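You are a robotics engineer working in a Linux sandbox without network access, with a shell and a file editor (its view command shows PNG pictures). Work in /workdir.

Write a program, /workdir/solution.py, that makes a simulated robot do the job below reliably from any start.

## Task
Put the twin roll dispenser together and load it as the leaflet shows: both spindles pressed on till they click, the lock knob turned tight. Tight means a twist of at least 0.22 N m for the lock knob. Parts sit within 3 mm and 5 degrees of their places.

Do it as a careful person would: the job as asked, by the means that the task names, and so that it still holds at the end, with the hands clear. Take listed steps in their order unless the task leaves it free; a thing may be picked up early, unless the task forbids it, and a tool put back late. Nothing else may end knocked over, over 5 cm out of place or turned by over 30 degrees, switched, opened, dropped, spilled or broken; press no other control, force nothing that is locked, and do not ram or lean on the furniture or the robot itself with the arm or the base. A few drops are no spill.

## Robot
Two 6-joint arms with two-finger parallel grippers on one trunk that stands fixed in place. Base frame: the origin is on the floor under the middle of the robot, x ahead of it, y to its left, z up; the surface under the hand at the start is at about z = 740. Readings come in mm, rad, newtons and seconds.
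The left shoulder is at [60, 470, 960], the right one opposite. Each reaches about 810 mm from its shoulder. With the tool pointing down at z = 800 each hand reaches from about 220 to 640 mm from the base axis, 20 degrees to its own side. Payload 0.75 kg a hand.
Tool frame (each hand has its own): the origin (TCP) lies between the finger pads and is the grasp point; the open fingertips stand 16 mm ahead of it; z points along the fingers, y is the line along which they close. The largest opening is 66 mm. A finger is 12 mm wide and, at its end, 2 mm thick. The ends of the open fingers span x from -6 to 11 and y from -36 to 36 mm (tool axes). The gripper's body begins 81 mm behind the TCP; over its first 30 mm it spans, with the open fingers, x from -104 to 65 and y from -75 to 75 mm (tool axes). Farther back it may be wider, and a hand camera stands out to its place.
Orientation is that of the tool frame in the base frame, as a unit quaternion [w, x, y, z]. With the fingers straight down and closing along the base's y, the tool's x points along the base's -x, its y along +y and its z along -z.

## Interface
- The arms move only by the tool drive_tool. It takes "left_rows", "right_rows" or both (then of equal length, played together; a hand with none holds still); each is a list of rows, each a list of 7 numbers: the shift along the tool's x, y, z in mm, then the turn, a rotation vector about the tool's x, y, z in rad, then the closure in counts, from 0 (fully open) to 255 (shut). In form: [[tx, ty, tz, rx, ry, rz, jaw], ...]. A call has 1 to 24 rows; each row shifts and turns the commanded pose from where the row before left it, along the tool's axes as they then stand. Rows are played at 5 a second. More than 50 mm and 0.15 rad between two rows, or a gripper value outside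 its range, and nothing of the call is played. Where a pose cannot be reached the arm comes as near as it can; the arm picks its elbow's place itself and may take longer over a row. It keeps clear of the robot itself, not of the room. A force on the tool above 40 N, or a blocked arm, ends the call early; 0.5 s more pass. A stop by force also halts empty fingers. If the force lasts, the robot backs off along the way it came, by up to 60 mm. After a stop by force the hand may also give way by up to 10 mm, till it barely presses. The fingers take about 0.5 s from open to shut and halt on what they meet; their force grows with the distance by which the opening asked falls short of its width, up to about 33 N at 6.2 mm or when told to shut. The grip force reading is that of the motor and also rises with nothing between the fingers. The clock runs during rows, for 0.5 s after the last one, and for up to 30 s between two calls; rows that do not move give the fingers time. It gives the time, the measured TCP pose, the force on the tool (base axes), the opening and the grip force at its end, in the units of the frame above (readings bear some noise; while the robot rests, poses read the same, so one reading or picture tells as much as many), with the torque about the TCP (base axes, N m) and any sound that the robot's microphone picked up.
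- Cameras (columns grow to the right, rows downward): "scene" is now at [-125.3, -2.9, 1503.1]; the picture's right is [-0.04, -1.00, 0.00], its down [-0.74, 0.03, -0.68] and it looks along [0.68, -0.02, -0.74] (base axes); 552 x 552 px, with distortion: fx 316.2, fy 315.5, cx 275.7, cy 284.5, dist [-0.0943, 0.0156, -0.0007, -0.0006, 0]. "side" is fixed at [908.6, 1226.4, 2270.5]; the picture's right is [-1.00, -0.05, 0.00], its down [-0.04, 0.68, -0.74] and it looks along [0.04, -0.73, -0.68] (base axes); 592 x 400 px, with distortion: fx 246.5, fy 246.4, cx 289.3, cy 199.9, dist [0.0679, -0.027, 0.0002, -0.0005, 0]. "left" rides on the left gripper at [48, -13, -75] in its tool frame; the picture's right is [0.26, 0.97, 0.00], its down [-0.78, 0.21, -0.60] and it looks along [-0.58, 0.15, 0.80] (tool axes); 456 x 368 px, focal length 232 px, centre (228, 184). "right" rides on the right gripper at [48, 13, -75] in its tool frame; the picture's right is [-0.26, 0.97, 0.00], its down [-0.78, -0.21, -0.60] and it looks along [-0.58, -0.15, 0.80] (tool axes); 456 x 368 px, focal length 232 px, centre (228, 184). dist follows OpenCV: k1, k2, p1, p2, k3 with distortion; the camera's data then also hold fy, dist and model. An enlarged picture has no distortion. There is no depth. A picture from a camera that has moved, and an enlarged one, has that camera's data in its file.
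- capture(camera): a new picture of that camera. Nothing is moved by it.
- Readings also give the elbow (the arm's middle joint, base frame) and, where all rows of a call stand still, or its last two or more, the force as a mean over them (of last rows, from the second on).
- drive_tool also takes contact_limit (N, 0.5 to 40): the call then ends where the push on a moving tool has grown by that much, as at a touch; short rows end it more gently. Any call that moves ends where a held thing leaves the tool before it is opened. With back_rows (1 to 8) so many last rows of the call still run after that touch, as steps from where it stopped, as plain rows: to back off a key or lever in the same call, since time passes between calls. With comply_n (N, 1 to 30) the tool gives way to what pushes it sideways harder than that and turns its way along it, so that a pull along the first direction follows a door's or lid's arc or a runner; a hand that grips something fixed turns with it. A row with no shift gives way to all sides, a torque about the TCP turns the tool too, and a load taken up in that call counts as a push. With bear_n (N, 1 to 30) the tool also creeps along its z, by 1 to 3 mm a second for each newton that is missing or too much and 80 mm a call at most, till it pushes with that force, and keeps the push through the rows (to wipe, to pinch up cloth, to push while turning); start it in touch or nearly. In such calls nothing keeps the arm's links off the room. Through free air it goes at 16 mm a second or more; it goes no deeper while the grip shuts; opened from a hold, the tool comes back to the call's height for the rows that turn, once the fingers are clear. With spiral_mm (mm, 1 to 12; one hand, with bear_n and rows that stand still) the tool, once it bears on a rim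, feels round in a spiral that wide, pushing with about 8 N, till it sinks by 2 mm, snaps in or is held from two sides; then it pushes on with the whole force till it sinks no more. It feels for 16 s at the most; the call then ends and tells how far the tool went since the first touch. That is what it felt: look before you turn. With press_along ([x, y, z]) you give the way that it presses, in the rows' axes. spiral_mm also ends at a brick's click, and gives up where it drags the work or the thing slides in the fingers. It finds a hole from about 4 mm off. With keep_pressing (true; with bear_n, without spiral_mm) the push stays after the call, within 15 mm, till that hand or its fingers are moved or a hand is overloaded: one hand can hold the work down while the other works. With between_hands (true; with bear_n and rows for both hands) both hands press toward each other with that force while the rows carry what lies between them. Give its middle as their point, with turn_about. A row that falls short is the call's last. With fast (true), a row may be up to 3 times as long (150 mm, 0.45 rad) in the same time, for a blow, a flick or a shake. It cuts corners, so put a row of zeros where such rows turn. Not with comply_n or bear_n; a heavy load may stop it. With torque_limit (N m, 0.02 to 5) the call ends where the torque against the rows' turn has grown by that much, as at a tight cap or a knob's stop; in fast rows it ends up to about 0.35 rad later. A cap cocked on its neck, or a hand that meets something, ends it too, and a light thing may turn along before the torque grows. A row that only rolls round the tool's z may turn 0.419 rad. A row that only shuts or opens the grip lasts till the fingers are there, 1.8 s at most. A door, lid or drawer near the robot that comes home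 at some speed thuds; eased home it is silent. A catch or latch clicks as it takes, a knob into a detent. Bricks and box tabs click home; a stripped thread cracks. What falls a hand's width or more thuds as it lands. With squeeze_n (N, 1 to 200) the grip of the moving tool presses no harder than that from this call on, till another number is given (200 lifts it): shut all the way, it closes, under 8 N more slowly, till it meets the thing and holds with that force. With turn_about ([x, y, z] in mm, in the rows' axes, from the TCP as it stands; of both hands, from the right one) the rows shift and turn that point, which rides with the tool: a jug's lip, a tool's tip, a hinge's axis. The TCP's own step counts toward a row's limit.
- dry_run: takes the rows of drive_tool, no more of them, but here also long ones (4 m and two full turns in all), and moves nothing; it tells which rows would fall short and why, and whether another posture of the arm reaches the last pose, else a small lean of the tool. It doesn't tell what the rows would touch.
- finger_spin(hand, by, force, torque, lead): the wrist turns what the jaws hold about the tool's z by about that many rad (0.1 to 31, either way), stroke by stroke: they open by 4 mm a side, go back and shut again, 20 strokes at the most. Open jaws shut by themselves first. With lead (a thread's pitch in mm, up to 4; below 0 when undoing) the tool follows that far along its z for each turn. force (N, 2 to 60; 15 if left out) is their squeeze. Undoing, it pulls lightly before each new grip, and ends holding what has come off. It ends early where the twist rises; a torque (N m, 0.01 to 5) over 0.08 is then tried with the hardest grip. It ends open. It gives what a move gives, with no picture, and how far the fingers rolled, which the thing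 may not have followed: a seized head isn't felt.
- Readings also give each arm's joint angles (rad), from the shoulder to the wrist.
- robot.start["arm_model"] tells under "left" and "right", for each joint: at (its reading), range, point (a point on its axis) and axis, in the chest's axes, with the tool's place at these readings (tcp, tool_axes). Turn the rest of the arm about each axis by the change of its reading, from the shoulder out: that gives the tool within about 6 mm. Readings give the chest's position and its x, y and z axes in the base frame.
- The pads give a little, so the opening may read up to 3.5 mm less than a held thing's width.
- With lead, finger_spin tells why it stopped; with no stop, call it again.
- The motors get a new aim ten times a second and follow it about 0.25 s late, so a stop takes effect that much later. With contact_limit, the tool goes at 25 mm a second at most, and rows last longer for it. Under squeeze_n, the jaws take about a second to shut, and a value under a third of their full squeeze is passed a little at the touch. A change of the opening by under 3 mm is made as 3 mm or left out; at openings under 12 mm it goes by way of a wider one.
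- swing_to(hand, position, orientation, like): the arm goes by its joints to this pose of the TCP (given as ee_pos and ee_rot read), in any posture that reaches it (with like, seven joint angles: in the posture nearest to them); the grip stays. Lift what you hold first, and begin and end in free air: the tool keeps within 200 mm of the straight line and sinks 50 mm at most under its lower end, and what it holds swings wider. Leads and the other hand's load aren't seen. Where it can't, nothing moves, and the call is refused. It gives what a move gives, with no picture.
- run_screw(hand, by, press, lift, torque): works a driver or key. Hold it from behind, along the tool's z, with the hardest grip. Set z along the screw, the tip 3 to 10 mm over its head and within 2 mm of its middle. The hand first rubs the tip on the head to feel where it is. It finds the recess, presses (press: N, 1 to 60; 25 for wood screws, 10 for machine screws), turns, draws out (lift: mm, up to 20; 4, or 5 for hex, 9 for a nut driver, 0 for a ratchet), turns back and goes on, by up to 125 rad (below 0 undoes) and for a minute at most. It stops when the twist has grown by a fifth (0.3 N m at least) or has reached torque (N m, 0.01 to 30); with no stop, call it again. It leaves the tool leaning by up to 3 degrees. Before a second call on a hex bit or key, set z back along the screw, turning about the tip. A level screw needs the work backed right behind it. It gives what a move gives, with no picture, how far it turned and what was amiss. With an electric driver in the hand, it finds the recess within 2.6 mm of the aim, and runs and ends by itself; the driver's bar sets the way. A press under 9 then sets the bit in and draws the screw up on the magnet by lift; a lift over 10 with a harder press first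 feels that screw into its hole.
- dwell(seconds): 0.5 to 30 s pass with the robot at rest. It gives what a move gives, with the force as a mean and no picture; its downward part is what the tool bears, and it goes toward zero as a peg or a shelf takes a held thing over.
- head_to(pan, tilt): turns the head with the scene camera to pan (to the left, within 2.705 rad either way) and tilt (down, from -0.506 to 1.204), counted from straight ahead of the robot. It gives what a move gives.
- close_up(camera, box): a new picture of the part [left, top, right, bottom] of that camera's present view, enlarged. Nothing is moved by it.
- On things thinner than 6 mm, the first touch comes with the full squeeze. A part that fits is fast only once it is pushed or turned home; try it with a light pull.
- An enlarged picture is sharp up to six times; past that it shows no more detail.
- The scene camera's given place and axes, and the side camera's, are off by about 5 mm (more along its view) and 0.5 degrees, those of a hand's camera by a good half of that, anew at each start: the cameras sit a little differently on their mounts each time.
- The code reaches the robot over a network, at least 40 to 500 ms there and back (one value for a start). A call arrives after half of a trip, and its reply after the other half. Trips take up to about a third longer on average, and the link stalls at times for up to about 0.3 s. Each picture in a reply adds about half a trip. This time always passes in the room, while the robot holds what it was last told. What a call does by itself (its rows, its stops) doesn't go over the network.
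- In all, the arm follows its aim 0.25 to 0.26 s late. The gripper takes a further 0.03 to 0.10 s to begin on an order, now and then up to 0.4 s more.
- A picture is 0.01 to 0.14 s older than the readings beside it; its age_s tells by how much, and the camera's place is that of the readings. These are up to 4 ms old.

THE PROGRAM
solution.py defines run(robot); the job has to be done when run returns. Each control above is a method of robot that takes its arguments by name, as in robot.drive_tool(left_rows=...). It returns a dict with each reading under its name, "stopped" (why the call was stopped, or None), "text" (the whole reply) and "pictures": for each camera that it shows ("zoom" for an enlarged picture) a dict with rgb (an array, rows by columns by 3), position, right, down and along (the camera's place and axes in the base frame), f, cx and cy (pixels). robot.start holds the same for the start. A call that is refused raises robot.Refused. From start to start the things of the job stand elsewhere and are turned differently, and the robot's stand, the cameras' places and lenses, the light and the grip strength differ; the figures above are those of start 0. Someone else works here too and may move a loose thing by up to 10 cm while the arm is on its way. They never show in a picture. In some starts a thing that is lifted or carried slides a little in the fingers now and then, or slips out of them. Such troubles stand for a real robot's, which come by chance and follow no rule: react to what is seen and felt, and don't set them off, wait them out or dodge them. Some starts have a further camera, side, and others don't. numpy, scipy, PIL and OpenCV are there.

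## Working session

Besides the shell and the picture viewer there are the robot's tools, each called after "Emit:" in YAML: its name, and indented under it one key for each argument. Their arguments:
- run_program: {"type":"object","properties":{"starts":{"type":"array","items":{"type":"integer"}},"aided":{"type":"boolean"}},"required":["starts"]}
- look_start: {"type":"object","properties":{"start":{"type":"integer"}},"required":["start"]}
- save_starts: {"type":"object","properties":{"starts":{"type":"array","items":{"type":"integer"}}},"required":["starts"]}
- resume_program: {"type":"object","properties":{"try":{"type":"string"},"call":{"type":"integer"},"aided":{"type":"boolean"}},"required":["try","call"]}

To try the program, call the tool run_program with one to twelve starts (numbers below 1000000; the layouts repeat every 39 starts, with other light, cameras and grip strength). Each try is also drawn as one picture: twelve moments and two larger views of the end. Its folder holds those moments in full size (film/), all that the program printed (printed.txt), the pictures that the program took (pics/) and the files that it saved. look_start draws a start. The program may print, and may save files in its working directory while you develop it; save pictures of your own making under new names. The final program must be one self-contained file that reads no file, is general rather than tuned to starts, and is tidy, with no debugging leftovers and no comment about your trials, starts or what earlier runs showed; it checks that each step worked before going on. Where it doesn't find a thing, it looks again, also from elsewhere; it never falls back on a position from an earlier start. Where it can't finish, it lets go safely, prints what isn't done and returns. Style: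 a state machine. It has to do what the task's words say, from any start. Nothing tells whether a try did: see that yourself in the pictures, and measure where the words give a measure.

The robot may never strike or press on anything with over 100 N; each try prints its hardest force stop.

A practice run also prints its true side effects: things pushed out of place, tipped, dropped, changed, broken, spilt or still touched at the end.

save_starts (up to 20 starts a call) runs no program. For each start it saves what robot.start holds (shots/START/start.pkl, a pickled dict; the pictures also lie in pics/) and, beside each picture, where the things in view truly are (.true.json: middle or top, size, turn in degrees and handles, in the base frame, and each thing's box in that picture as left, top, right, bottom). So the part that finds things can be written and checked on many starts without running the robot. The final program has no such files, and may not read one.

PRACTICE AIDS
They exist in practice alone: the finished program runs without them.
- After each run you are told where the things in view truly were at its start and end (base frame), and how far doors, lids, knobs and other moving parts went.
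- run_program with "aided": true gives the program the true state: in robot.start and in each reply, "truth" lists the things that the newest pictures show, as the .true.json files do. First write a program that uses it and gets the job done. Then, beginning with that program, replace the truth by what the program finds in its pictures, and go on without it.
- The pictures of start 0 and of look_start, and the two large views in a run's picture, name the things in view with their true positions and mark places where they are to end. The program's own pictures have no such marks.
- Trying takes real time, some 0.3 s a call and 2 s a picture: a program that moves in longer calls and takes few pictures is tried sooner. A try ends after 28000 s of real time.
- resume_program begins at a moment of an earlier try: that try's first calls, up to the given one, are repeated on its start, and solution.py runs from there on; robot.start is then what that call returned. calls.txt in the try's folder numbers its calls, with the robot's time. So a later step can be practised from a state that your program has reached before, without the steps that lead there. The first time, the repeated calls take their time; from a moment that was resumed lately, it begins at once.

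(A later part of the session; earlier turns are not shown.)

```bash
cd /workdir; grep -A200 "approach spindle" runs/078_start313/trace.txt | grep -v "fit " | cut -c1-210; tail -32 runs/078_start313/press.txt | cut -c1-200
```

```text
82 124s approach spindle left spot [359.97 686.  ] cost 4.1 pitch 5->5 rise 0
87 143s grip
    w 33.90
92 152s transport
96 169s lower
    97 p0 to 0 rel [-12.1  -1.   -0.4] [ 0.2  0.1 -0.3] F [-1.09, -0.66, 1.99] w 33.90
    98 p0 to 0 rel [-2.8 -1.3 -0.6] [ 0.1  0.1 -0.4] F [-1.01, -0.74, 1.8] w 33.90
    99 p0 to 0 rel [-1.2 -0.1  0.1] [ 0.2 -0.  -0. ] F [-2.36, -1.8, 8.76] w 33.90
    100 p0 to 0 rel [-1.1  0.   0.3] [ 0. -0. -0.] F [-3.25, -1.73, 8.41] w 33.90
    101 p5 to 0 rel [-0.9  0.2  0.4] [-0.1 -0.1  0. ] F [-2.05, -1.08, 11.39] w 33.90
101 177s release
    102 p0 to 0 rel [-1.1  0.2  0.4] [-0.1 -0.   0.1] F [-2.13, -1.35, 6.31] w 33.90
103 180s survey
110 189s check
110 189s choose
110 189s approach spindle left spot [329.97 611.  ] cost 4.2 pitch 5->5 rise 0
114 206s grip
    w 33.60
119 214s transport
121 223s lower
    122 p0 to 0 rel [-12.6  -0.   -0.2] [-0.  -0.   0.2] F [0.9, 0.14, 2.04] w 33.60
    123 p0 to 0 rel [-4.   0.2 -0.3] [-0.  -0.   0.2] F [1.03, 0.26, 1.84] w 33.60
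    124 p0 to 0 rel [-0.7  0.2 -0.1] [-0.1  0.   0.3] F [-1.78, -1.05, 12.55] w 33.60
    125 p0 to 0 rel [-0.6  0.2 -0. ] [-0.3 -0.1  0.3] F [-1.15, -0.24, 12.11] w 33.60
125 230s release
    126 p0 to -0 rel [-0.6  0.2  0.1] [-0.3 -0.1  0.4] F [-0.52, -0.33, 9.15] w 33.60
127 232s survey
134 242s check
134 242s choose
134 242s approach lock knob left spot [585. 525.] cost 4.4 pitch 20->20 rise 0
139 259s grip
    w 34.20
144 267s transport
147 279s lower
    148 p0 to 15 rel [-0.  -0.5 14.6] [-0.2  0.1 -0.1] F [1.48, -0.1, 2.66] w 34.20 Tz 0.06
    149 p0 to 6 rel [0.8 0.9 4.3] [-0.  -0.   0.2] F [-1.27, 0.14, 1.56] w 34.20 Tz -0.05
    150 p0 to -2 rel [ 0.8 -1.6  1.1] [-0.2 -0.1  0. ] F [-6.76, -0.54, 7.7] w 34.20 Tz 0.05
    151 p0 to -2 rel [ 0.9 -2.7  1. ] [-0.5 -0.   0.1] F [0.42, -0.38, 7.78] w 34.20 Tz 0.10
    152 p5 to -2 rel [ 1.  -2.8  1. ] [-0.6 -0.1 -0.1] F [-1.93, -0.38, 10.6] w 34.20 Tz -0.04
152 287s release
    153 p0 to 1 rel [ 0.8 -2.9  0.9] [-0.4 -0.3 -0.7] F [-2.91, -0.29, 7.73] w 34.20 Tz 0.02
154 289s survey
161 298s check
161 298s choose
161 298s approach back plate left spot [345.  60.] cost 5.8 pitch 40->40 rise 0
166 317s grip
    w 7.00
171 325s transport
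175 342s lower
    176 p0 to 13 rel [-1.2  1.2 12.7] [0.2 0.2 0.3] F [0.73, -0.63, 0.03] w 7.00
    177 p0 to 4 rel [-1.1  0.9  3.7] [0.2 0.2 0.2] F [0.93, -0.52, -0.01] w 7.00
    178 p0 to -2 rel [-1.2  2.1  0.4] [0.3 0.  0.1] F [1.44, -0.27, 4.25] w 7.00
    179 p0 to -2 rel [-1.1  2.2  0.4] [ 0.3 -0.   0.3] F [1.74, 0.06, 5.07] w 7.00
    180 p5 to -2 rel [-1.2  1.7  0.4] [ 0.1  0.1 -0. ] F [-5.77, 6.41, 3.71] w 7.00
    181 p10 to -2 rel [-0.7  0.9  0.4] [-0.3 -0.2  0.3] F [2.19, 0.48, 9.93] w 7.00
181 352s release
    182 p0 to 0 rel [-0.6  0.8  0.3] [-0.3 -0.2  0.2] F [2.39, -0.76, 6.37] w 7.00
183 354s survey
191 370s check
191 370s choose
191 370s approach spindle left seat cost 1.0 pitch 45->45 rise 0
195 381s grip
    w 34.20
200 390s transport
202 400s align
    align rel [-0.2 -0.4 23.8] [ 0.1  0.1 -0.1] F [-5.66, 4.0, 0.83] w 34.20
214 413s enter
    215 p0 to 15 rel [-0.7  0.2 14.8] [-0.2 -0.1  0.1] F [-4.92, 3.71, 1.26] w 34.20
    216 p0 to 9 rel [-0.1  0.6  9.6] [-0.  -0.1 -0.1] F [0.76, -0.98, 2.24] w 34.20
216 417s press
    217 p14 to 6 rel [ 0.6 -0.8  1.6] [-0.2 -0.1  0.2] F [1.94, -0.97, 2.95] w 34.20
       dq [ 0.56 -2.08 -4.29 -2.14  0.96  2.  ] cmd [ 1.05 -0.59  1.5 ] T [0.03, 0.1, -0.09] depth [-805.97]
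    218 p21 to 0 rel [ 0.6 -0.4  1.6] [-0.1 -0.6  0.7] F [-0.86, 2.39, 14.19] w 34.20
       dq [  4.29  12.48  -6.82 -12.45 -11.05  -4.39] cmd [ 0.81 -0.35 -6.63] T [0.12, 0.15, -0.08] depth [-797.86]
   ! 219  heard: snap
    219 p28 to 0 rel [ 0.8 -0.4  0.4] [-0.2 -0.8  0.8] F [-3.34, 4.38, 20.41] w 34.20
       dq [  5.35  19.77  -2.45 -16.88 -15.17  -4.89] cmd [ -0.76   1.08 -11.33] T [0.1, -0.17, 0.06] depth [-791.32]
    220 p0 to 0 rel [-0.7 -0.2  0.3] [ 0.1 -0.3  0.2] F [1.27, -1.28, -4.52] w 34.20
       dq [  4.52 -35.32 -14.02  -1.73  -3.19   3.57] cmd [ 6.12 -6.38 17.17] T [-0.13, 0.26, 0.0] depth [-821.72]
TRUE {'name': 'roll spindle', 'centre': [342.0, 130.0, 796.0], 'size': [36.0, 36.0, 104.0], 'yaw': 8.0, 'tilt': 0, 'foot_top_z': [744.0, 848.0]} ([343.0, 67.0, 812.0], -89.0) mine [346.41  60.68 811.5 ] -89.29 
    press rel [-0.7 -0.2  0.3] [ 0.1 -0.3  0.2] F [1.27, -1.28, -4.52] w 34.20
221 422s release
    222 p0 to 0 rel [-1.6  0.4  0.9] [ 0.2 -0.1  0.1] F [2.26, -1.14, -4.1] w 34.20
223 425s survey
230 436s check
230 436s choose
230 436s approach spindle left seat cost 1.9 pitch 35->54 rise 0
234 447s grip
    w 34.20
239 456s transport
241 465s align
    align rel [ 0.   0.5 23.1] [-0.2 -0.3  0. ] F [2.35, -9.64, -4.08] w 34.20
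249 472s enter
    250 p0 to 14 rel [-1.4 -2.7 13.7] [-0.3  0.1 -0.2] F [-1.97, 7.54, 1.44] w 34.20
    251 p0 to 9 rel [-1.1 -2.6 13.5] [-0.  -0.5 -0.9] F [-2.16, 5.62, 8.09] w 34.20
    252 p5 to 9 rel [-1.  -2.6 13.5] [-0.  -0.5 -0.9] F [-1.16, -2.08, 9.62] w 34.20
    255 p0 to 12 rel [ 1.  -2.1 13.6] [ 0.  -0.3 -0.7] F [-2.62, 7.62, 4.83] w 34.20
    256 p0 to 9 rel [ 1.1 -3.5 13.5] [-0.1 -0.3 -0.8] F [-2.28, 4.58, 6.51] w 34.20
    257 p5 to 9 rel [ 1.3 -3.2 13.5] [-0.2 -0.8 -0.7] F [-0.41, 0.51, 8.74] w 34.20
    258 p10 to 9 rel [ 1.2 -3.4 13.6] [-0.1 -0.9 -0.8] F [0.22, -2.61, 11.14] w 34.20
    264 p0 to 12 rel [-0.2 -0.8 13.4] [-0.1 -0.4 -0.3] F [-2.85, 7.15, 6.34] w 34.20
    265 p0 to 9 rel [-0.1 -1.3 13.5] [ 0.1 -0.5 -0.6] F [-3.12, 5.2, 8.83] w 34.20
    266 p5 to 9 rel [ 0.5 -2.2 13.4] [ 0.1 -0.8 -1. ] F [-2.45, 5.86, 11.05] w 34.20
    272 p0 to 12 rel [ 0.7 -0.1 13.6] [ 0.1 -0.2 -0.2] F [-2.35, 6.11, 3.86] w 34.20
    273 p0 to 9 rel [ 1.6 -1.8 13.7] [-0.1 -0.4 -0.4] F [-3.18, 8.07, 6.87] w 34.20
    274 p5 to 9 rel [ 2.  -2.4 13.5] [-0.1 -0.4 -0.5] F [-1.32, 1.41, 8.61] w 34.20
    275 p10 to 9 rel [ 2.  -2.4 13.5] [-0.1 -0.5 -0.7] F [-0.56, -1.86, 10.84] w 34.20
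    277 p0 to 13 rel [ 1.9  0.5 12.5] [ 0.1 -0.2 -0.1] F [-1.95, 6.67, 2.58] w 34.20
    278 p0 to 9 rel [2.6 1.1 7.4] [ 0.1 -0.3  0.1] F [-2.06, 6.96, 2.05] w 34.20
278 516s press
    279 p14 to 3 rel [2.2 2.1 0.6] [ 0.5 -0.1  0.2] F [-1.31, 6.06, 8.4] w 34.20
       dq [ 2.2  -3.25  5.83  1.18 -9.13  8.44] cmd [-1.45 -1.14 -0.62] T [-0.04, 0.04, -0.04] depth [-44.44]
    280 p21 to 0 rel [2.6 1.  0.3] [ 0.8 -0.6 -0.5] F [-2.58, 5.18, 16.87] w 34.20
       dq [ -0.36  10.34   8.46  14.03 -12.89  16.2 ] cmd [ -2.43   2.23 -10.46] T [0.08, 0.17, 0.01] depth [-35.01]
    281 p28 to 0 rel [2.8 1.1 0.4] [ 0.4 -0.9 -0.5] F [0.93, -5.72, 14.74] w 34.20
       dq [ -1.81   3.26  15.6   25.23 -10.19   2.31] cmd [-3.31  4.83 -9.85] T [0.09, 0.03, 0.17] depth [-36.33]
    282 p35 to 0 rel [2.8 1.1 0.4] [ 0.7 -0.8 -0.9] F [-2.17, 4.89, 15.34] w 34.20
       dq [-1.24  9.4   3.45 27.32 -9.23  7.81] cmd [ -3.2    2.53 -10.28] T [0.14, -0.01, 0.0] depth [-36.37]
    283 p42 to 0 rel [3.  1.  0.3] [ 0.6 -1.  -0.8] F [-0.89, 0.54, 16.67] w 34.20
       dq [-1.77 13.49  7.11 32.12 -4.53  8.6 ] cmd [ -3.91   5.42 -13.57] T [0.05, 0.09, 0.01] depth [-32.97]
   ! 284  heard: snap
    284 p49 to 0 rel [ 2.6  1.6 -0.4] [ 0.7 -1.  -0.6] F [-1.62, 3.6, 18.57] w 34.20
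       dq [-2.51 17.59  9.94 33.89 -8.54  6.7 ] cmd [ -4.15   6.39 -16.92] T [-0.03, -0.04, -0.16] depth [-29.54]
    285 p0 to 0 rel [ 1.5  1.  -0.6] [ 0.4 -0.2 -0.4] F [0.29, -2.47, -4.36] w 34.20
       dq [  0.38 -41.05 -13.4   -0.03   0.12  10.4 ] cmd [ 1.96 -8.38 25.1 ] T [0.38, -0.18, 0.07] depth [-66.59]
TRUE {'name': 'roll spindle', 'centre': [345.0, 2.0, 796.0], 'size': [36.0, 36.0, 104.0], 'yaw': -156.0, 'tilt': 0, 'foot_top_z': [744.0, 848.0]} ([344.0, 65.0, 811.0], -89.0) mine [344.9   61.52 811.5 ] -90.17
    press rel [ 1.5  1.  -0.6] [ 0.4 -0.2 -0.4] F [0.29, -2.47, -4.36] w 34.20
286 526s release
    287 p0 to -1 rel [ 1.   0.5 -0.1] [ 0.4  0.1 -0.5] F [0.95, -5.3, -5.08] w 34.20
end 288 calls 530s sim 424s real seated 2
right_elbow: [17.0, -427.1, 1260.1]
left joints allow a turn about the tool's z of: [5.061, -1.047]
chest position: [-0.2, 0.1, 960.0]
chest axes: [[1.0, 0.0, 0.0002], [0.0, 1.0, 0.0], [-0.0002, 0.0, 1.0]]
head pan, tilt: [-0.038, 1.079]
heard: snap
--- 285
time: 526.0
left_ee_pos: [350.5, 4.9, 825.3]
left_ee_rot: [0.461, -0.101, 0.878, 0.078]
left_ft_force: [0.3, -3.6, -3.8]
left_mean force: [0.29, -2.47, -4.36]
left_wrist_torque: [0.38, -0.18, 0.07]
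left_grip_width: 34.2
left_finger_force: 29.8
left_joint angles: [1.318, 0.911, 0.0, 1.218, -1.033, 1.29, 2.005]
left_elbow: [128.0, 204.9, 1097.0]
right_ee_pos: [229.7, -638.2, 1079.0]
right_ee_rot: [0.001, 0.381, 0.925, -0.001]
right_ft_force: [0.9, -0.1, -1.5]
right_mean force: [-0.03, -0.22, -0.14]
right_wrist_torque: [-0.03, -0.02, -0.01]
right_grip_width: 65.9
right_finger_force: 0.2
right_joint angles: [-0.778, -0.396, 0.0, 1.902, -0.002, 1.634, 0.002]
right_elbow: [17.0, -427.1, 1260.1]
left joints allow a turn about the tool's z of: [5.061, -1.047]
chest position: [-0.0, 0.1, 960.0]
chest axes: [[1.0, 0.0, 0.0], [0.0, 1.0, 0.0], [0.0, 0.0, 1.0]]
head pan, tilt: [-0.038, 1.079]
--- 286
1.00 times; it has an f, cx and cy of its own
```

```bash
cd /workdir && ls && wc -l src/* && cat hook.py | head -50
```

```text
an1.py
an10.py
an11.py
an12.py
an13.py
an14.py
an15.py
an16.py
an17.py
an18.py
an19.py
an2.py
an20.py
an21.py
an22.py
an23.py
an24.py
an25.py
an26.py
an27.py
an28.py
an29.py
an3.py
an30.py
an31.py
an32.py
an33.py
an34.py
an35.py
an36.py
an37.py
an38.py
an39.py
an4.py
an40.py
an41.py
an42.py
an43.py
an44.py
an45.py
an46.py
an47.py
an48.py
an49.py
an5.py
an50.py
an51.py
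an52.py
an53.py
an54.py
an55.py
an56.py
an57.py
an58.py
an59.py
an6.py
an60.py
an61.py
an62.py
an63.py
an64.py
an65.py
an7.py
an70.py
an71.py
an72.py
an73.py
an74.py
an75.py
an76.py
an77.py
an78.py
an79.py
an8.py
an80.py
an81.py
an82.py
an83.py
an84.py
an85.py
an86.py
an87.py
an88.py
an89.py
an9.py
an90.py
brief.py
build.py
dev.py
e.py
e2.py
ed.py
evalhand.py
exp_base.py
hook.py
lay.py
pics
plotplan.py
replay.py
resume.txt
rs
runs
sh.py
shots
simplan.py
snap.py
solution.py
sp.sh
src
st.sh
start0
stress.py
t1.py
tmp
tools.py
trace.txt
trb.py
viz.py
   162 src/10_base.py
   176 src/20_view.py
    68 src/25_calib.py
   263 src/30_hand.py
   186 src/40_shapes.py
   266 src/45_vision.py
   261 src/50_bench.py
   539 src/60_plan.py
   628 src/70_job.py
  2549 total
def STOP(job,name): return job.empty[0].shape is not SPINDLE or len(job.setbacks)>=3
_call=Rig.call
def call(rig,control,**a):
    r=_call(rig,control,**a)
    if _state[0] in('press','enter'): open('press.txt','a').write('--- %d\n%s\n'%(rig.robot.n,r['text']))
    return r
Rig.call=call
_go2=Hand.go
def go(h,pose,*a,**k):
    r=_go2(h,pose,*a,**k)
    if _state[0]=='press':
        J=_job[0]; tr('       dq',(joints_for(h.side,h.command)-h.q)*1000,'cmd',(h.command-h.read_pose)[:3,3],'T',r[h.side+'_wrist_torque'],'depth',KEEP_OUT.depth(h.command[None],hand_points(36)))
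    return r
Hand.go=go
_press=Job.press
def press(job):
    try: return _press(job)
    finally:
        job.look(job.move.hand.side,around(job.move.thing.points,30)); t=near(job,job.move.thing); p=near(job,job.plate); tr('TRUE',t,p and (p['centre'],p['yaw']),'mine',job.plate.middle,heading(job.plate.pose)/DEG,job.move.thing.middle)
Job.press=press
```

```bash
cd /workdir && cat src/70_job*
```

```text
# ------------------------------------------------------------------ the job

# Postures for the calibration, for the right arm: x, y, z, then pitch, tilt and roll in degrees.
TOUR = ((340, -470, 960, 0, 0, 0), (330, -250, 1000, -15, 0, 0), (380, -80, 950, 0, 0, -69),
        (420, -130, 960, 22, 0, 75), (520, -300, 950, 15, 0, 143), (520, -440, 960, 0, 0, -143),
        (450, -540, 1000, -10, 0, 75), (400, -350, 950, 0, 22, 29), (420, -220, 950, 0, -22, -29),
        (470, -30, 960, 35, 0, 0))
# Postures from which a hand camera looks behind things.
OUTLOOKS = ((440, -620, 1050, 0, 0, -140), (520, -540, 1050, 30, 0, -140), (480, -380, 1050, 15, 0, -140),
            (580, -260, 1050, 30, 0, -140), (600, -540, 1050, 15, 0, 140))

# The twist reading at which the knob counts as tight: what is asked for, plus the wrist's own friction.
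TIGHT = 0.22 + 0.1
LEAD = 1.25 / (2 * np.pi)
# How far above its seat the cover is when its top meets the post.
ON_POST_TIP = 25.0


def tour_posture(x, y, z, pitch, tilt, roll):
    facing = turn(Z, np.arctan2(*(np.array([x, y]) - shoulder("right")[:2])[::-1]))
    return joints_for("right", shift(x, y, z) @ facing @ turn(X, tilt * DEG) @ pointing(0, pitch * DEG, roll * DEG))


def around(points, margin):
    """Corners of a box around some points."""
    return np.array(list(itertools.product(*zip(points.min(0) - margin, points.max(0) + margin))))


def holds(hand, thing):
    """Whether the shut fingers stand as far apart as the thing is wide."""
    return max(HANDLING[thing.shape].width - 7, 1) < hand.width < HANDLING[thing.shape].width + 7


class Job:
    """The state machine. Each state is a method that does its work and returns the next state.

    After calibrate, each move of a part runs through

        survey -> check -> choose -> approach -> grip -> transport -> ... -> release -> survey

    with these states in the middle, until all seats are filled:

        to a spot on the bench   lower
        spindle                  align -> enter -> press
        brake ring, roll         align -> enter -> lower
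        shutter                  align -> slot_in -> confirm_slot, or rehold if it has slid in the fingers
        cover                    align -> close -> drop_in
        lock knob                align -> thread -> regrip <-> screw, then regrip <-> tighten

    search looks for a part that the survey does not show, orient finds out which way round a part
    stands, and revisit takes up the screwing again. A Trouble leads to recover, too many to give_up.
    """

    MOST_SETBACKS = 12
    MOST_PLANS = 60
    MOST_STROKES = 13

    def __init__(self, robot):
        self.rig, self.bench, self.seats = Rig(robot), Bench(), leaflet()
        self.wood_tones, self.move, self.plans, self.setbacks = {}, None, 0, []
        self.searched, self.first_hold, self.strokes, self.snug = False, None, 0, False

    def run(self, state):
        while state:
            try:
                state = state()
            except (Trouble, ValueError, LookupError, cv2.error) as trouble:
                state = self.after(trouble)

    def after(self, trouble):
        """Count a setback against the present step of the leaflet; gives the state that deals with it."""
        print(f"Setback: {trouble}.")
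        self.setbacks.append(len(self.empty))
        if self.move:
            self.move.thing.mishaps += 1
        return self.recover if self.setbacks.count(len(self.empty)) < self.MOST_SETBACKS else self.give_up

    # -------- helpers

    @property
    def plate(self):
        return self.bench.one(PLATE)

    @property
    def empty(self):
        return [seat for seat in self.seats if not seat.part]

    def load_of(self, hand):
        return next((thing for thing in self.bench.things if thing.carrier is hand), None)

    def travel(self, hand, pose):
        """Take a hand over everything to a pose; with a load it stays as low over that pose as is free."""
        load = self.load_of(hand)
        points = hand_points(hand.width)
        near, wide = (self.bench.relief(margin) for margin in (3, 21))
        if load:
            points = np.vstack([points, carry(inverse(hand.pose), skin(self.bench.with_riders(load), 16))])
            pose = shift(z=wide.depth(pose[None], points)[0] + 40) @ pose
        hand.follow(route(hand, hand.pose, pose, points, near, wide, hand.load)[0])

    def park(self, hand):
        """Take a hand out of the scene camera's way; with a load it stays over the bench."""
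        if self.load_of(hand):
            self.travel(hand, self.rig.calibration.tool(hand.side, hand.q * (0, 1, 1, 1, 1, 1)))
        elif abs(hand.q - PARKED).max() > 0.1:
            self.travel(hand, self.rig.calibration.tool(hand.side, PARKED))
            hand.swing(PARKED)

    def prepare(self, view):
        """Make a fresh view ready for finding things in it."""
        view.robot = [body for hand in self.rig.hands.values() for body in hand.bodies(view.camera)]
        if view.camera == "scene":
            view.robot.append((UPRIGHT, DECK))
        return sort_colours(view, self.bench.region(view), self.wood_tones)

    def look(self, camera, points=None):
        view = self.rig.view(camera, points)
        return [self.prepare(view)] if view else []

    def goal(self, height=0.0):
        """The pose of the moved thing at some height over its goal."""
        return shift(z=height) @ (self.plate.pose if self.move.seat else UPRIGHT) @ self.move.goal

    def tool_at(self, height):
        return self.goal(height) @ inverse(self.move.thing.local)

    def height(self):
        return self.move.thing.middle[2] - carry(self.goal(), self.move.thing.shape.middle[None])[0, 2]

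    def poise(self, height, tolerance=0.9):
        """Hold the thing just above its goal, as exactly as the arm can."""
        self.move.hand.settle(self.tool_at(height), tolerance, self.move.thing.local[:3, 3])

    def sink(self, floor, force=9.0, step=9.0, most=20):
        """Lower the held thing to a height over its goal, or till a force holds it up; gives the height.

        Where it stalls, the arm pushes harder, by most newtons at the most.
        """
        hand, push = self.move.hand, 0
        while (height := self.height()) > floor + 2 and push <= most:
            hand.go(self.tool_at(max(height - step, floor)), 4, push)
            self.confirm_hold()
            if self.height() > height - 1:
                if hand.forces[2] > force:
                    break
                push, step = push + 5, min(step, 5)
        return self.height()

    def feel_way_on(self, mouth, **gently):
        """Lower the held thing past a height at which it may catch; if it does, try a little to each side."""
        move, goal = self.move, self.move.goal
        for radius, angle in [(0, 0), *itertools.product((1.7, 3.2), np.arange(0, 720, 144) * DEG)]:
            move.goal = shift(radius * np.cos(angle), radius * np.sin(angle)) @ goal
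            if radius:
                self.poise(mouth + 5)
            if self.sink(mouth - 7, **gently) < mouth - 4:
                return
        raise Trouble(f"the {move.thing.shape.name} does not find its way on")

    def let_go(self):
        hand = self.move.hand
        hand.load = 0.0
        hand.go(hand.pose, push=0)
        hand.open(HANDLING[self.move.thing.shape].opening)

    def set_down(self, hand, thing):
        """Carry a held thing to a free spot, if there is a way, and lower it there until it rests."""
        with contextlib.suppress(Trouble):
            if move := Strategy(self.rig, self.bench, self.seats).putting_aside(thing):
                hand.follow(Planner(self.rig, self.bench, thing).carrying(move, hand.pose)[0])
        below = shift(z=TABLE - thing.points[:, 2].min()) @ thing.pose
        self.move = Move(0, hand, thing, inverse(thing.local), below, 0)
        with contextlib.suppress(Trouble):
            self.sink(-2)
        self.release()

    def confirm_hold(self):
        if not holds(self.move.hand, self.move.thing):
            raise Trouble(f"the {self.move.thing.shape.name} is not in the hand")

    def inspect(self, plate_too=True):
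        """Look where the plate is and how the held thing lies in the fingers.

        If it is hidden, or has not shown in several grips, it is taken to lie as it was gripped.
        """
        hand, thing = self.move.hand, self.move.thing
        points = around(np.vstack([thing.points, self.plate.points]), 12)
        views = self.look(hand.side, points) + self.look("scene", points)
        if plate_too:
            self.inspect_plate(views)
        before, fits = thing.local, []
        # Seen edge-on, the shutter fits a wrong swing almost as well as the true one.
        doubt = 0.3 if thing.shape is SHUTTER else 0.18
        for slide, swing in itertools.product((0, 10), (0, -12, 12, -24, 24)):
            thing.pose = shift(z=-slide) @ hand.pose @ turn(Y, swing * DEG) @ before
            score = judge(thing, views, self.bench.hiding(thing), IN_HAND, frame=hand.pose)
            if score is None and not fits:
                thing.local = before
                return
            handicap = doubt * bool(swing) + 0.1 * bool(slide)
            fits.append(((score or 0) - handicap, coverage(views[0], thing), thing.local))
            if (score or 0) > 0.65:
                break
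        most = max(entry[1] for entry in fits) + 1
        score, _, thing.local = max(fits, key=lambda entry: entry[0] + 1.5 * entry[1] / most)
        if score < FAINT:
            thing.local = before
            if thing.mishaps < 4:
                thing.mishaps += 1
                raise Trouble(f"the {thing.shape.name} does not show in the hand")

    def inspect_plate(self, views):
        """Refit the plate. Under the cover its edges mislead, so there only a clear shift counts."""
        plate, before = self.plate, self.plate.pose
        enough = max(SURE - 0.1 * self.move.thing.mishaps, FAINT)
        score = self.bench.track(plate, views, enough)
        if score is not None and score < enough:
            raise Trouble("the back plate is no longer where it was")
        if self.move.thing.shape is COVER and length(plate.points - carry(before, PLATE.points)).max() < 4:
            plate.pose = before

    def side_views(self, thing, bearings):
        """Look at a thing's long sides with the moving hand's camera, toward some bearings; the handiest first."""
        hand = self.move.hand
        hand.jaw = 0
        bearings, skews, gaps = np.reshape(np.meshgrid(bearings, (-0.45, 0, 0.45), (40, 100, 160)), (3, -1))
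        facings = shift(*thing.pose[:3, 3]) @ turn(Z, bearings + skews)
        tools = facings @ shift(-thing.shape.high[1] - gaps, 0, 240) @ pointing(0)
        costs = strain(self.rig.calibration.joints(hand.side, tools)) + abs(skews) + 80 / gaps
        costs[self.bench.relief(21).depth(tools, hand_points(hand.OPENING)) > -30] = np.inf
        for i in np.argsort(costs)[:min(np.isfinite(costs).sum(), 4)]:
            self.travel(hand, tools[i])
            yield self.look(hand.side, around(thing.points, 20))

    # -------- states

    def calibrate(self):
        """Fit the errors of the cameras and the arms to the grain of the bench."""
        rig, calibration = self.rig, self.rig.calibration
        for hand in rig.hands.values():
            hand.swing(PARKED)
        tiles = [rig.picture("scene", around(np.array([[x, y, TABLE]]), (125, 125, 0)))
                 for x in (370, 660) for y in range(-560, 561, 280)]
        given = picture_pose(tiles[0])
        grain = BenchMap([View("scene", tile, given) for tile in tiles])
        for side, hand in rig.hands.items():
            for x, y, *rest in TOUR if not calibration.knows(side) else ():
                hand.swing(tour_posture(x, y - 25 * (len(self.setbacks) % 3), *rest))
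                picture = rig.picture(side)
                view = View(side, picture, picture_pose(picture))
                if matches := grain.locate(view):
                    calibration.add(view, picture_pose(picture), hand.q, matches, given)
            hand.swing(PARKED)
        if not all(map(calibration.knows, SIDES)):
            raise Trouble("a hand camera does not recognise the bench")
        calibration.solve(given)
        return self.survey

    def survey(self):
        """With the arms out of the way, find where everything stands."""
        bench = self.bench
        for hand in self.rig.hands.values():
            self.park(hand)
        tiles = [self.rig.view("scene", around(np.array([[560, y, TABLE]]), (350, 190, 0)))
                 for y in (-185, 185, -555, 555)]
        view = BenchMap(tiles).view
        if not bench.top.any():
            bench.outline_top(view)
        bench.update(self.prepare(view))
        return self.check if self.plate else self.search

    def check(self):
        """See that the part that was put on last sits in its place; if not, it is loose again.

        The spindles and the knob are known to be fast by their click and by the twist.
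        """
        seat = self.move and self.move.seat
        if not seat or not seat.part or seat.shape in (SPINDLE, KNOB):
            return self.choose
        part = seat.part
        views = self.look("scene", around(np.vstack([part.points, self.plate.points]), 12))
        if seat.shape is not COVER:
            self.bench.track(self.plate, views)
        if seat.shape is SHUTTER:
            views += next(self.side_views(part, heading(self.plate.pose) + np.pi / 2), [])
        seen = self.bench.find_over(part, views, seat.mouth + 12)
        self.park(self.move.hand)
        if seen and seen.middle[2] < part.middle[2] + 5 and lean(seen.pose) < 6 * DEG:
            return self.choose
        seat.part = None
        self.bench.things.remove(part)
        self.bench.dropped.add(part.shape)
        if seen:
            self.bench.things.append(seen)
        raise Trouble(f"the {seat.shape.name} does not sit in its place")

    def search(self):
        """Look for missing parts from above, with the hand cameras."""
        bench = self.bench
        self.searched = True
        for hand in [hand for hand in self.rig.hands.values() if not self.load_of(hand)]:
            for x, y, *attitude in OUTLOOKS:
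                if bench.missing():
                    self.travel(hand, self.rig.calibration.tool(hand.side, tour_posture(x, y, *attitude)))
                    bench.search(self.look(hand.side)[0])
            self.park(hand)
        for shape in (PLATE, self.empty[0].shape):
            if not bench.loose(shape):
                raise Trouble(f"the {shape.name} does not show")
        return self.choose

    def choose(self):
        """Plan the next move: a part to its seat or to a stopover, or the plate into better reach."""
        if not self.empty:
            print("The dispenser is put together and loaded.")
            return None
        if self.strokes:
            return self.revisit
        self.plans += 1
        if self.plans > self.MOST_PLANS:
            return self.give_up
        shape = self.empty[0].shape
        if not self.bench.loose(shape) or (self.bench.missing() and not self.searched):
            return self.search
        unfinished = self.move if self.move and self.load_of(self.move.hand) else None
        self.move = Strategy(self.rig, self.bench, self.empty).next_move() or unfinished
        if not self.move:
            raise Trouble(f"there is no way to fit the {shape.name}")
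        if self.move.thing.carrier:
            return self.transport
        return self.approach if self.move.thing.oriented else self.orient

    def orient(self):
        """Look at the cover's long sides from close by, until it is clear which of them has the window."""
        cover = self.move.thing
        for views in self.side_views(cover, heading(cover.pose) + np.array([90, 270]) * DEG):
            if self.bench.reorient(cover, views) > 0.05:
                break
        cover.oriented = True
        return self.choose

    def approach(self):
        """Bring the open hand over the thing and see that it is still there, the way round that it was taken to be."""
        move, hand, thing = self.move, self.move.hand, self.move.thing
        self.park(next(other for other in self.rig.hands.values() if other is not hand))
        hand.jaw = hand.counts(HANDLING[thing.shape].opening)
        self.travel(hand, shift(z=PICK_HOVER) @ thing.pose @ move.grip)
        before, points = Thing(thing.shape, thing.pose), around(thing.points, 15)
        views = self.look(hand.side, points) + self.look("scene", points)
        if thing.shape.tumbles and thing.shape in self.bench.dropped:
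            self.bench.find_rest(thing, views)
        score = self.bench.track(thing, views)
        if lies(thing.pose):
            self.bench.reorient(thing, views)
        if length(as_step(inverse(before.pose) @ thing.pose)[3:]) > 25 * DEG:
            return self.choose
        if score is not None and score < FAINT and thing.mishaps and thing.shape not in (PLATE, SHUTTER):
            self.bench.things.remove(thing)
        if score is not None and score < SURE or length(thing.middle - before.middle) > 10:
            raise Trouble(f"the {thing.shape.name} is no longer where it was")
        return self.grip

    def grip(self):
        """Lower the fingers around the thing, step by step in case they meet something, and shut them."""
        move, hand, thing = self.move, self.move.hand, self.move.thing
        way, pick = HANDLING[thing.shape], thing.pose @ move.grip
        hand.settle(shift(z=PICK_HOVER - 10) @ pick, 2.0)
        for height in (20, 4):
            hand.go(shift(z=height) @ pick, 8)
            if hand.pose[2, 3] > pick[2, 3] + height + 6:
                raise Trouble(f"the fingers met something over the {thing.shape.name}")
        hand.settle(pick, 1.2)
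        self.rig.clicked = False
        hand.open(0, squeeze_n=way.squeeze)
        self.confirm_hold()
        thing.put_on(hand)
        thing.local = shift(y=inverse(move.grip)[1, 3] - thing.local[1, 3]) @ thing.local
        self.first_hold, hand.load = thing.local, self.bench.mass(thing)
        return self.transport

    def transport(self):
        """Carry the thing over everything until it is right above its goal."""
        move, hand = self.move, self.move.hand
        move.grip = inverse(move.thing.local)
        path, _ = Planner(self.rig, self.bench, move.thing).carrying(move, hand.pose)
        if move.seat:
            path = path[:(length(path[:, :2, 3] - path[-1, :2, 3]) < 0.3).argmax() + 1]
        hand.follow(path)
        self.confirm_hold()
        if move.seat:
            return self.align
        return self.rehold if move.thing.shape is SHUTTER else self.lower

    def align(self):
        """Set the thing just over its seat by what the cameras show."""
        move, hand, thing = self.move, self.move.hand, self.move.thing
        for _ in range(4):
            planned = self.tool_at(0)
            self.inspect()
            if length(carry(planned, FINGER.points) - carry(self.tool_at(0), FINGER.points)).max() > 12:
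                return self.choose
            miss = length(thing.points - carry(self.goal(move.hover), thing.shape.points)).max()
            if self.height() > move.hover + 10:
                hand.go(self.tool_at(self.height()))
            self.poise(move.hover)
            if miss < 3:
                break
        return {SHUTTER: self.slot_in, COVER: self.close, KNOB: self.thread}.get(thing.shape, self.enter)

    def enter(self):
        """Start the thing onto its peg or spindle."""
        self.feel_way_on(self.move.seat.mouth)
        return self.press if self.move.thing.shape is SPINDLE else self.lower

    def lower(self):
        """Lower the thing to where it is let go, and see that nothing holds it off the bench."""
        move = self.move
        if self.sink(move.rise + 6 if move.seat and move.rise else -2) > move.rise + 8 and not move.seat:
            self.inspect(plate_too=False)
            if self.height() > move.rise + 8 and move.thing.mishaps < 2:
                raise Trouble(f"the {move.thing.shape.name} does not reach the bench")
        return self.release

    def close(self):
        """Lower the cover over the rolls, with its front wall well clear of the shutter, and onto the post."""
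        move, hand = self.move, self.move.hand
        for height in range(130, 35, -13):
            aim = self.goal(height) @ shift(y=-5) @ inverse(move.thing.local)
            hand.go(aim, 5)
            if length(hand.pose[:3, 3] - aim[:3, 3]) > 7:
                raise Trouble("the cover met something on its way down")
        self.poise(ON_POST_TIP + 6)
        self.feel_way_on(ON_POST_TIP, step=4.5, most=5)
        return self.drop_in

    def drop_in(self):
        """Lower the cover into the plate's rim; where it lands on the rim, lift it and try it turned a little."""
        move, hand, goal = self.move, self.move.hand, self.move.goal
        for twist in (0, 0.4, -0.4, 0, 0.8, -0.8, 1.3, -1.3, 2, -2):
            move.goal = goal @ turn(Z, twist * DEG)
            self.poise(14)
            if self.sink(-2, step=3.5, most=5) < 1.5:
                return self.release
            hand.go(self.tool_at(16), 4, push=0)
            self.inspect(plate_too=False)
        raise Trouble("the cover does not drop into the plate's rim")

    def slot_in(self):
        """Dip the shutter's corner under the fingers into the slot, slide it to the slot's end and set it upright."""
        move, hand, mouth = self.move, self.move.hand, self.move.seat.mouth
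        grip = inverse(move.thing.local)
        end = np.sign(grip[0, 3])
        corner = shift(end * SHUTTER.high[0])

        def lead(inset, across, height, tilt):
            hand.go(self.goal(height) @ slanted(grip, inset, across, tilt), 2, push=0)
            return (inverse(self.goal() @ corner) @ move.thing.pose @ corner)[:3, 3]

        inset = 7 + 7 * (move.thing.mishaps % 2)
        for offset in (0, 1.7, -1.7, 0, 3, -3):
            lead(inset, offset, mouth + 5, 8)
            hand.settle(self.goal(mouth + 5) @ slanted(grip, inset, offset), 1.0, (move.thing.local @ corner)[:3, 3])
            height, stalls = mouth + 5, 0
            while height > mouth - 5.5 and stalls < 2:
                before, (_, across, height) = height, lead(inset, offset, height - 4.5, 8)
                stalls += height > before - 1
            if stalls < 2 and abs(across) < 5:
                along, across, height = lead(-5, across, mouth - 7, 7)
                if height < mouth - 2:
                    break
        else:
            raise Trouble("the shutter does not find its slot")
        lead(-end * along - 1, across, mouth - 6, -1)
        goal, move.goal = move.goal, move.goal @ shift(along, across)
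        self.sink(-2)
        move.goal = goal
        return self.confirm_slot

    def confirm_slot(self):
        """See that the shutter's lower edge is all the way down in the slot before it is let go."""
        felt = self.height()
        self.inspect()
        corners = np.outer((-1, 1), SHUTTER.high * (1, 0, 0))
        misses = carry(inverse(self.goal()) @ self.move.thing.pose, corners) - corners
        allowed = 7 + 2 * self.move.thing.mishaps
        if felt > 5 or (abs(misses) > (allowed, 4.5, allowed)).any():
            raise Trouble("the shutter does not stand in its slot")
        return self.release

    def rehold(self):
        """Press the shutter's lower edge on the bench with loose fingers, so that it slides back to its first hold."""
        hand, shutter = self.move.hand, self.move.thing
        shutter.local = self.first_hold
        shutter.mishaps += due_for_rehold(shutter)
        hand.go(self.tool_at(40), push=0)
        self.sink(0, most=5)
        hand.open(0, squeeze_n=2)
        if self.sink(-1, step=5) < 4:
            hand.open(HANDLING[SHUTTER].opening)
        hand.open(0, squeeze_n=HANDLING[SHUTTER].squeeze)
        self.confirm_hold()
        return self.choose

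    def press(self):
        """Push a spindle down until it clicks."""
        hand = self.move.hand
        for push in range(14, 85, 7):
            if self.rig.clicked or hand.go(self.tool_at(max(0, self.height() - 4)), 4, push)["stopped"]:
                break
        hand.go(self.tool_at(max(0, self.height())), push=0)
        if not self.rig.clicked:
            raise Trouble("the spindle did not click")
        return self.release

    def thread(self):
        """Set the knob on the post with the wrist turned back, and see that a first stroke draws it on."""
        move, hand, knob = self.move, self.move.hand, self.move.thing
        hand.roll(-hand.ROLL_RANGE - hand.rolled, 0.41)
        move.goal = move.goal @ turn(Z, heading(knob.pose) - heading(self.goal()))
        aim = np.zeros(2)
        for _ in range(4):
            hand.settle(shift(*aim) @ self.tool_at(move.seat.mouth + 3), 0.6, knob.local[:3, 3])
            touch = self.sink(0, 5, 3)
            miss = (knob.pose - self.goal())[:2, 3]
            aim -= 0.5 * miss
            if length(miss) < 1:
                break
        stroke = np.arange(0, 2 * hand.ROLL_RANGE, 0.14)
        hand.follow(self.goal(touch - 1 - LEAD * stroke) @ turn(Z, -stroke) @ inverse(knob.local), push=9)
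        if 0.5 < touch - self.height() < 3.5:
            self.strokes = 1
            self.inspect()
            if length((knob.pose - self.goal())[:2, 3]) < 1.8:
                return self.regrip
        self.strokes = 0
        hand.roll(-hand.ROLL_RANGE - 0.2 - hand.rolled, 0.41)
        hand.go(shift(z=12) @ hand.pose, 3, push=0)
        raise Trouble("the lock knob does not catch the thread")

    def screw(self):
        """Turn the knob by one stroke, pushing so that the dispenser does not turn along."""
        hand = self.move.hand
        hand.bear_down(8)
        self.snug = bool(hand.roll(hand.ROLL_RANGE - hand.rolled, 0.24, torque_limit=0.15)["stopped"])
        return self.regrip

    def tighten(self):
        """Turn the snug knob on in small steps until the twist shows that it is tight."""
        hand, twists, held = self.move.hand, [0], 0
        hand.bear_down(12)
        while len(twists) < 16 and held < TIGHT + 0.08 and self.height() > -4:
            hand.roll(0.08, 0.1)
            twists.append(hand.twist)
            held = max(held, np.mean(twists[-2:]))
        self.snug = held > TIGHT / 2
        return self.release if held > TIGHT else self.regrip

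    def regrip(self):
        """Let the knob go, turn the wrist back and take the knob again where the camera shows it."""
        hand, knob = self.move.hand, self.move.thing
        self.let_go()
        knob.put_on(self.plate)
        self.strokes += 1
        if self.strokes > self.MOST_STROKES:
            return self.give_up
        hand.roll(-KNOB.period * int((hand.ROLL_RANGE + 0.1 + hand.rolled) / KNOB.period), 0.41)
        seen = Thing(KNOB, shift(*knob.pose[:3, 3]) @ turn(Z, heading(knob.pose)))
        views = self.look(hand.side, around(knob.points, 10))
        if (judge(seen, views, [], ON_POST) or 0) > SURE:
            knob.pose = seen.pose
        yaw = heading(hand.pose) + wrap(6 * (heading(knob.pose) - heading(hand.pose))) / 6
        hand.settle(shift(*knob.pose[:3, 3] + (0, 0, 24)) @ turn(Z, yaw) @ turn(X, np.pi), 1.0)
        hand.open(0)
        knob.put_on(hand)
        if not holds(hand, knob) or self.strokes > 6 and not self.snug and self.height() > 5:
            self.strokes = 0
            raise Trouble("the lock knob is not on the thread")
        return self.tighten if self.snug else self.screw

    def revisit(self):
        """Come back to the knob that is on the post but not yet tight."""
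        self.travel(self.move.hand, self.goal(35) @ self.move.grip)
        return self.regrip

    def release(self):
        """Open the fingers and note where the thing now is."""
        move, thing = self.move, self.move.thing
        self.let_go()
        thing.put_on(self.plate if move.seat else None)
        thing.pose = self.goal()
        if move.seat:
            move.seat.part = thing
        return self.survey

    def recover(self):
        """Let go of what is not properly held or must not be lifted, and take stock."""
        if self.move:
            hand, thing, seat = self.move.hand, self.move.thing, self.move.seat
            if thing.carrier is hand and self.strokes:
                thing.put_on(self.plate)
            elif thing.carrier is hand and seat and seat.shape is SPINDLE and self.rig.clicked:
                return self.release
            elif thing.carrier is hand and not holds(hand, thing):
                if seat and seat.shape not in (SPINDLE, KNOB) and length((thing.pose - self.goal())[:2, 3]) < 12:
                    return self.release
                self.bench.drop(thing)
            if not self.load_of(hand):
                self.let_go()
        return self.survey if self.rig.calibration.values.any() else self.calibrate

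    def give_up(self):
        """Put down what is held, take the hands away and tell what is left."""
        print("Not done:", ", ".join(seat.shape.name for seat in self.empty) + ".")
        with contextlib.suppress(Trouble):
            self.recover()
        for hand in self.rig.hands.values():
            with contextlib.suppress(Trouble):
                if load := self.load_of(hand):
                    self.set_down(hand, load)
                self.park(hand)
        return None


def run(robot):
    job = Job(robot)
    job.run(job.calibrate)
```

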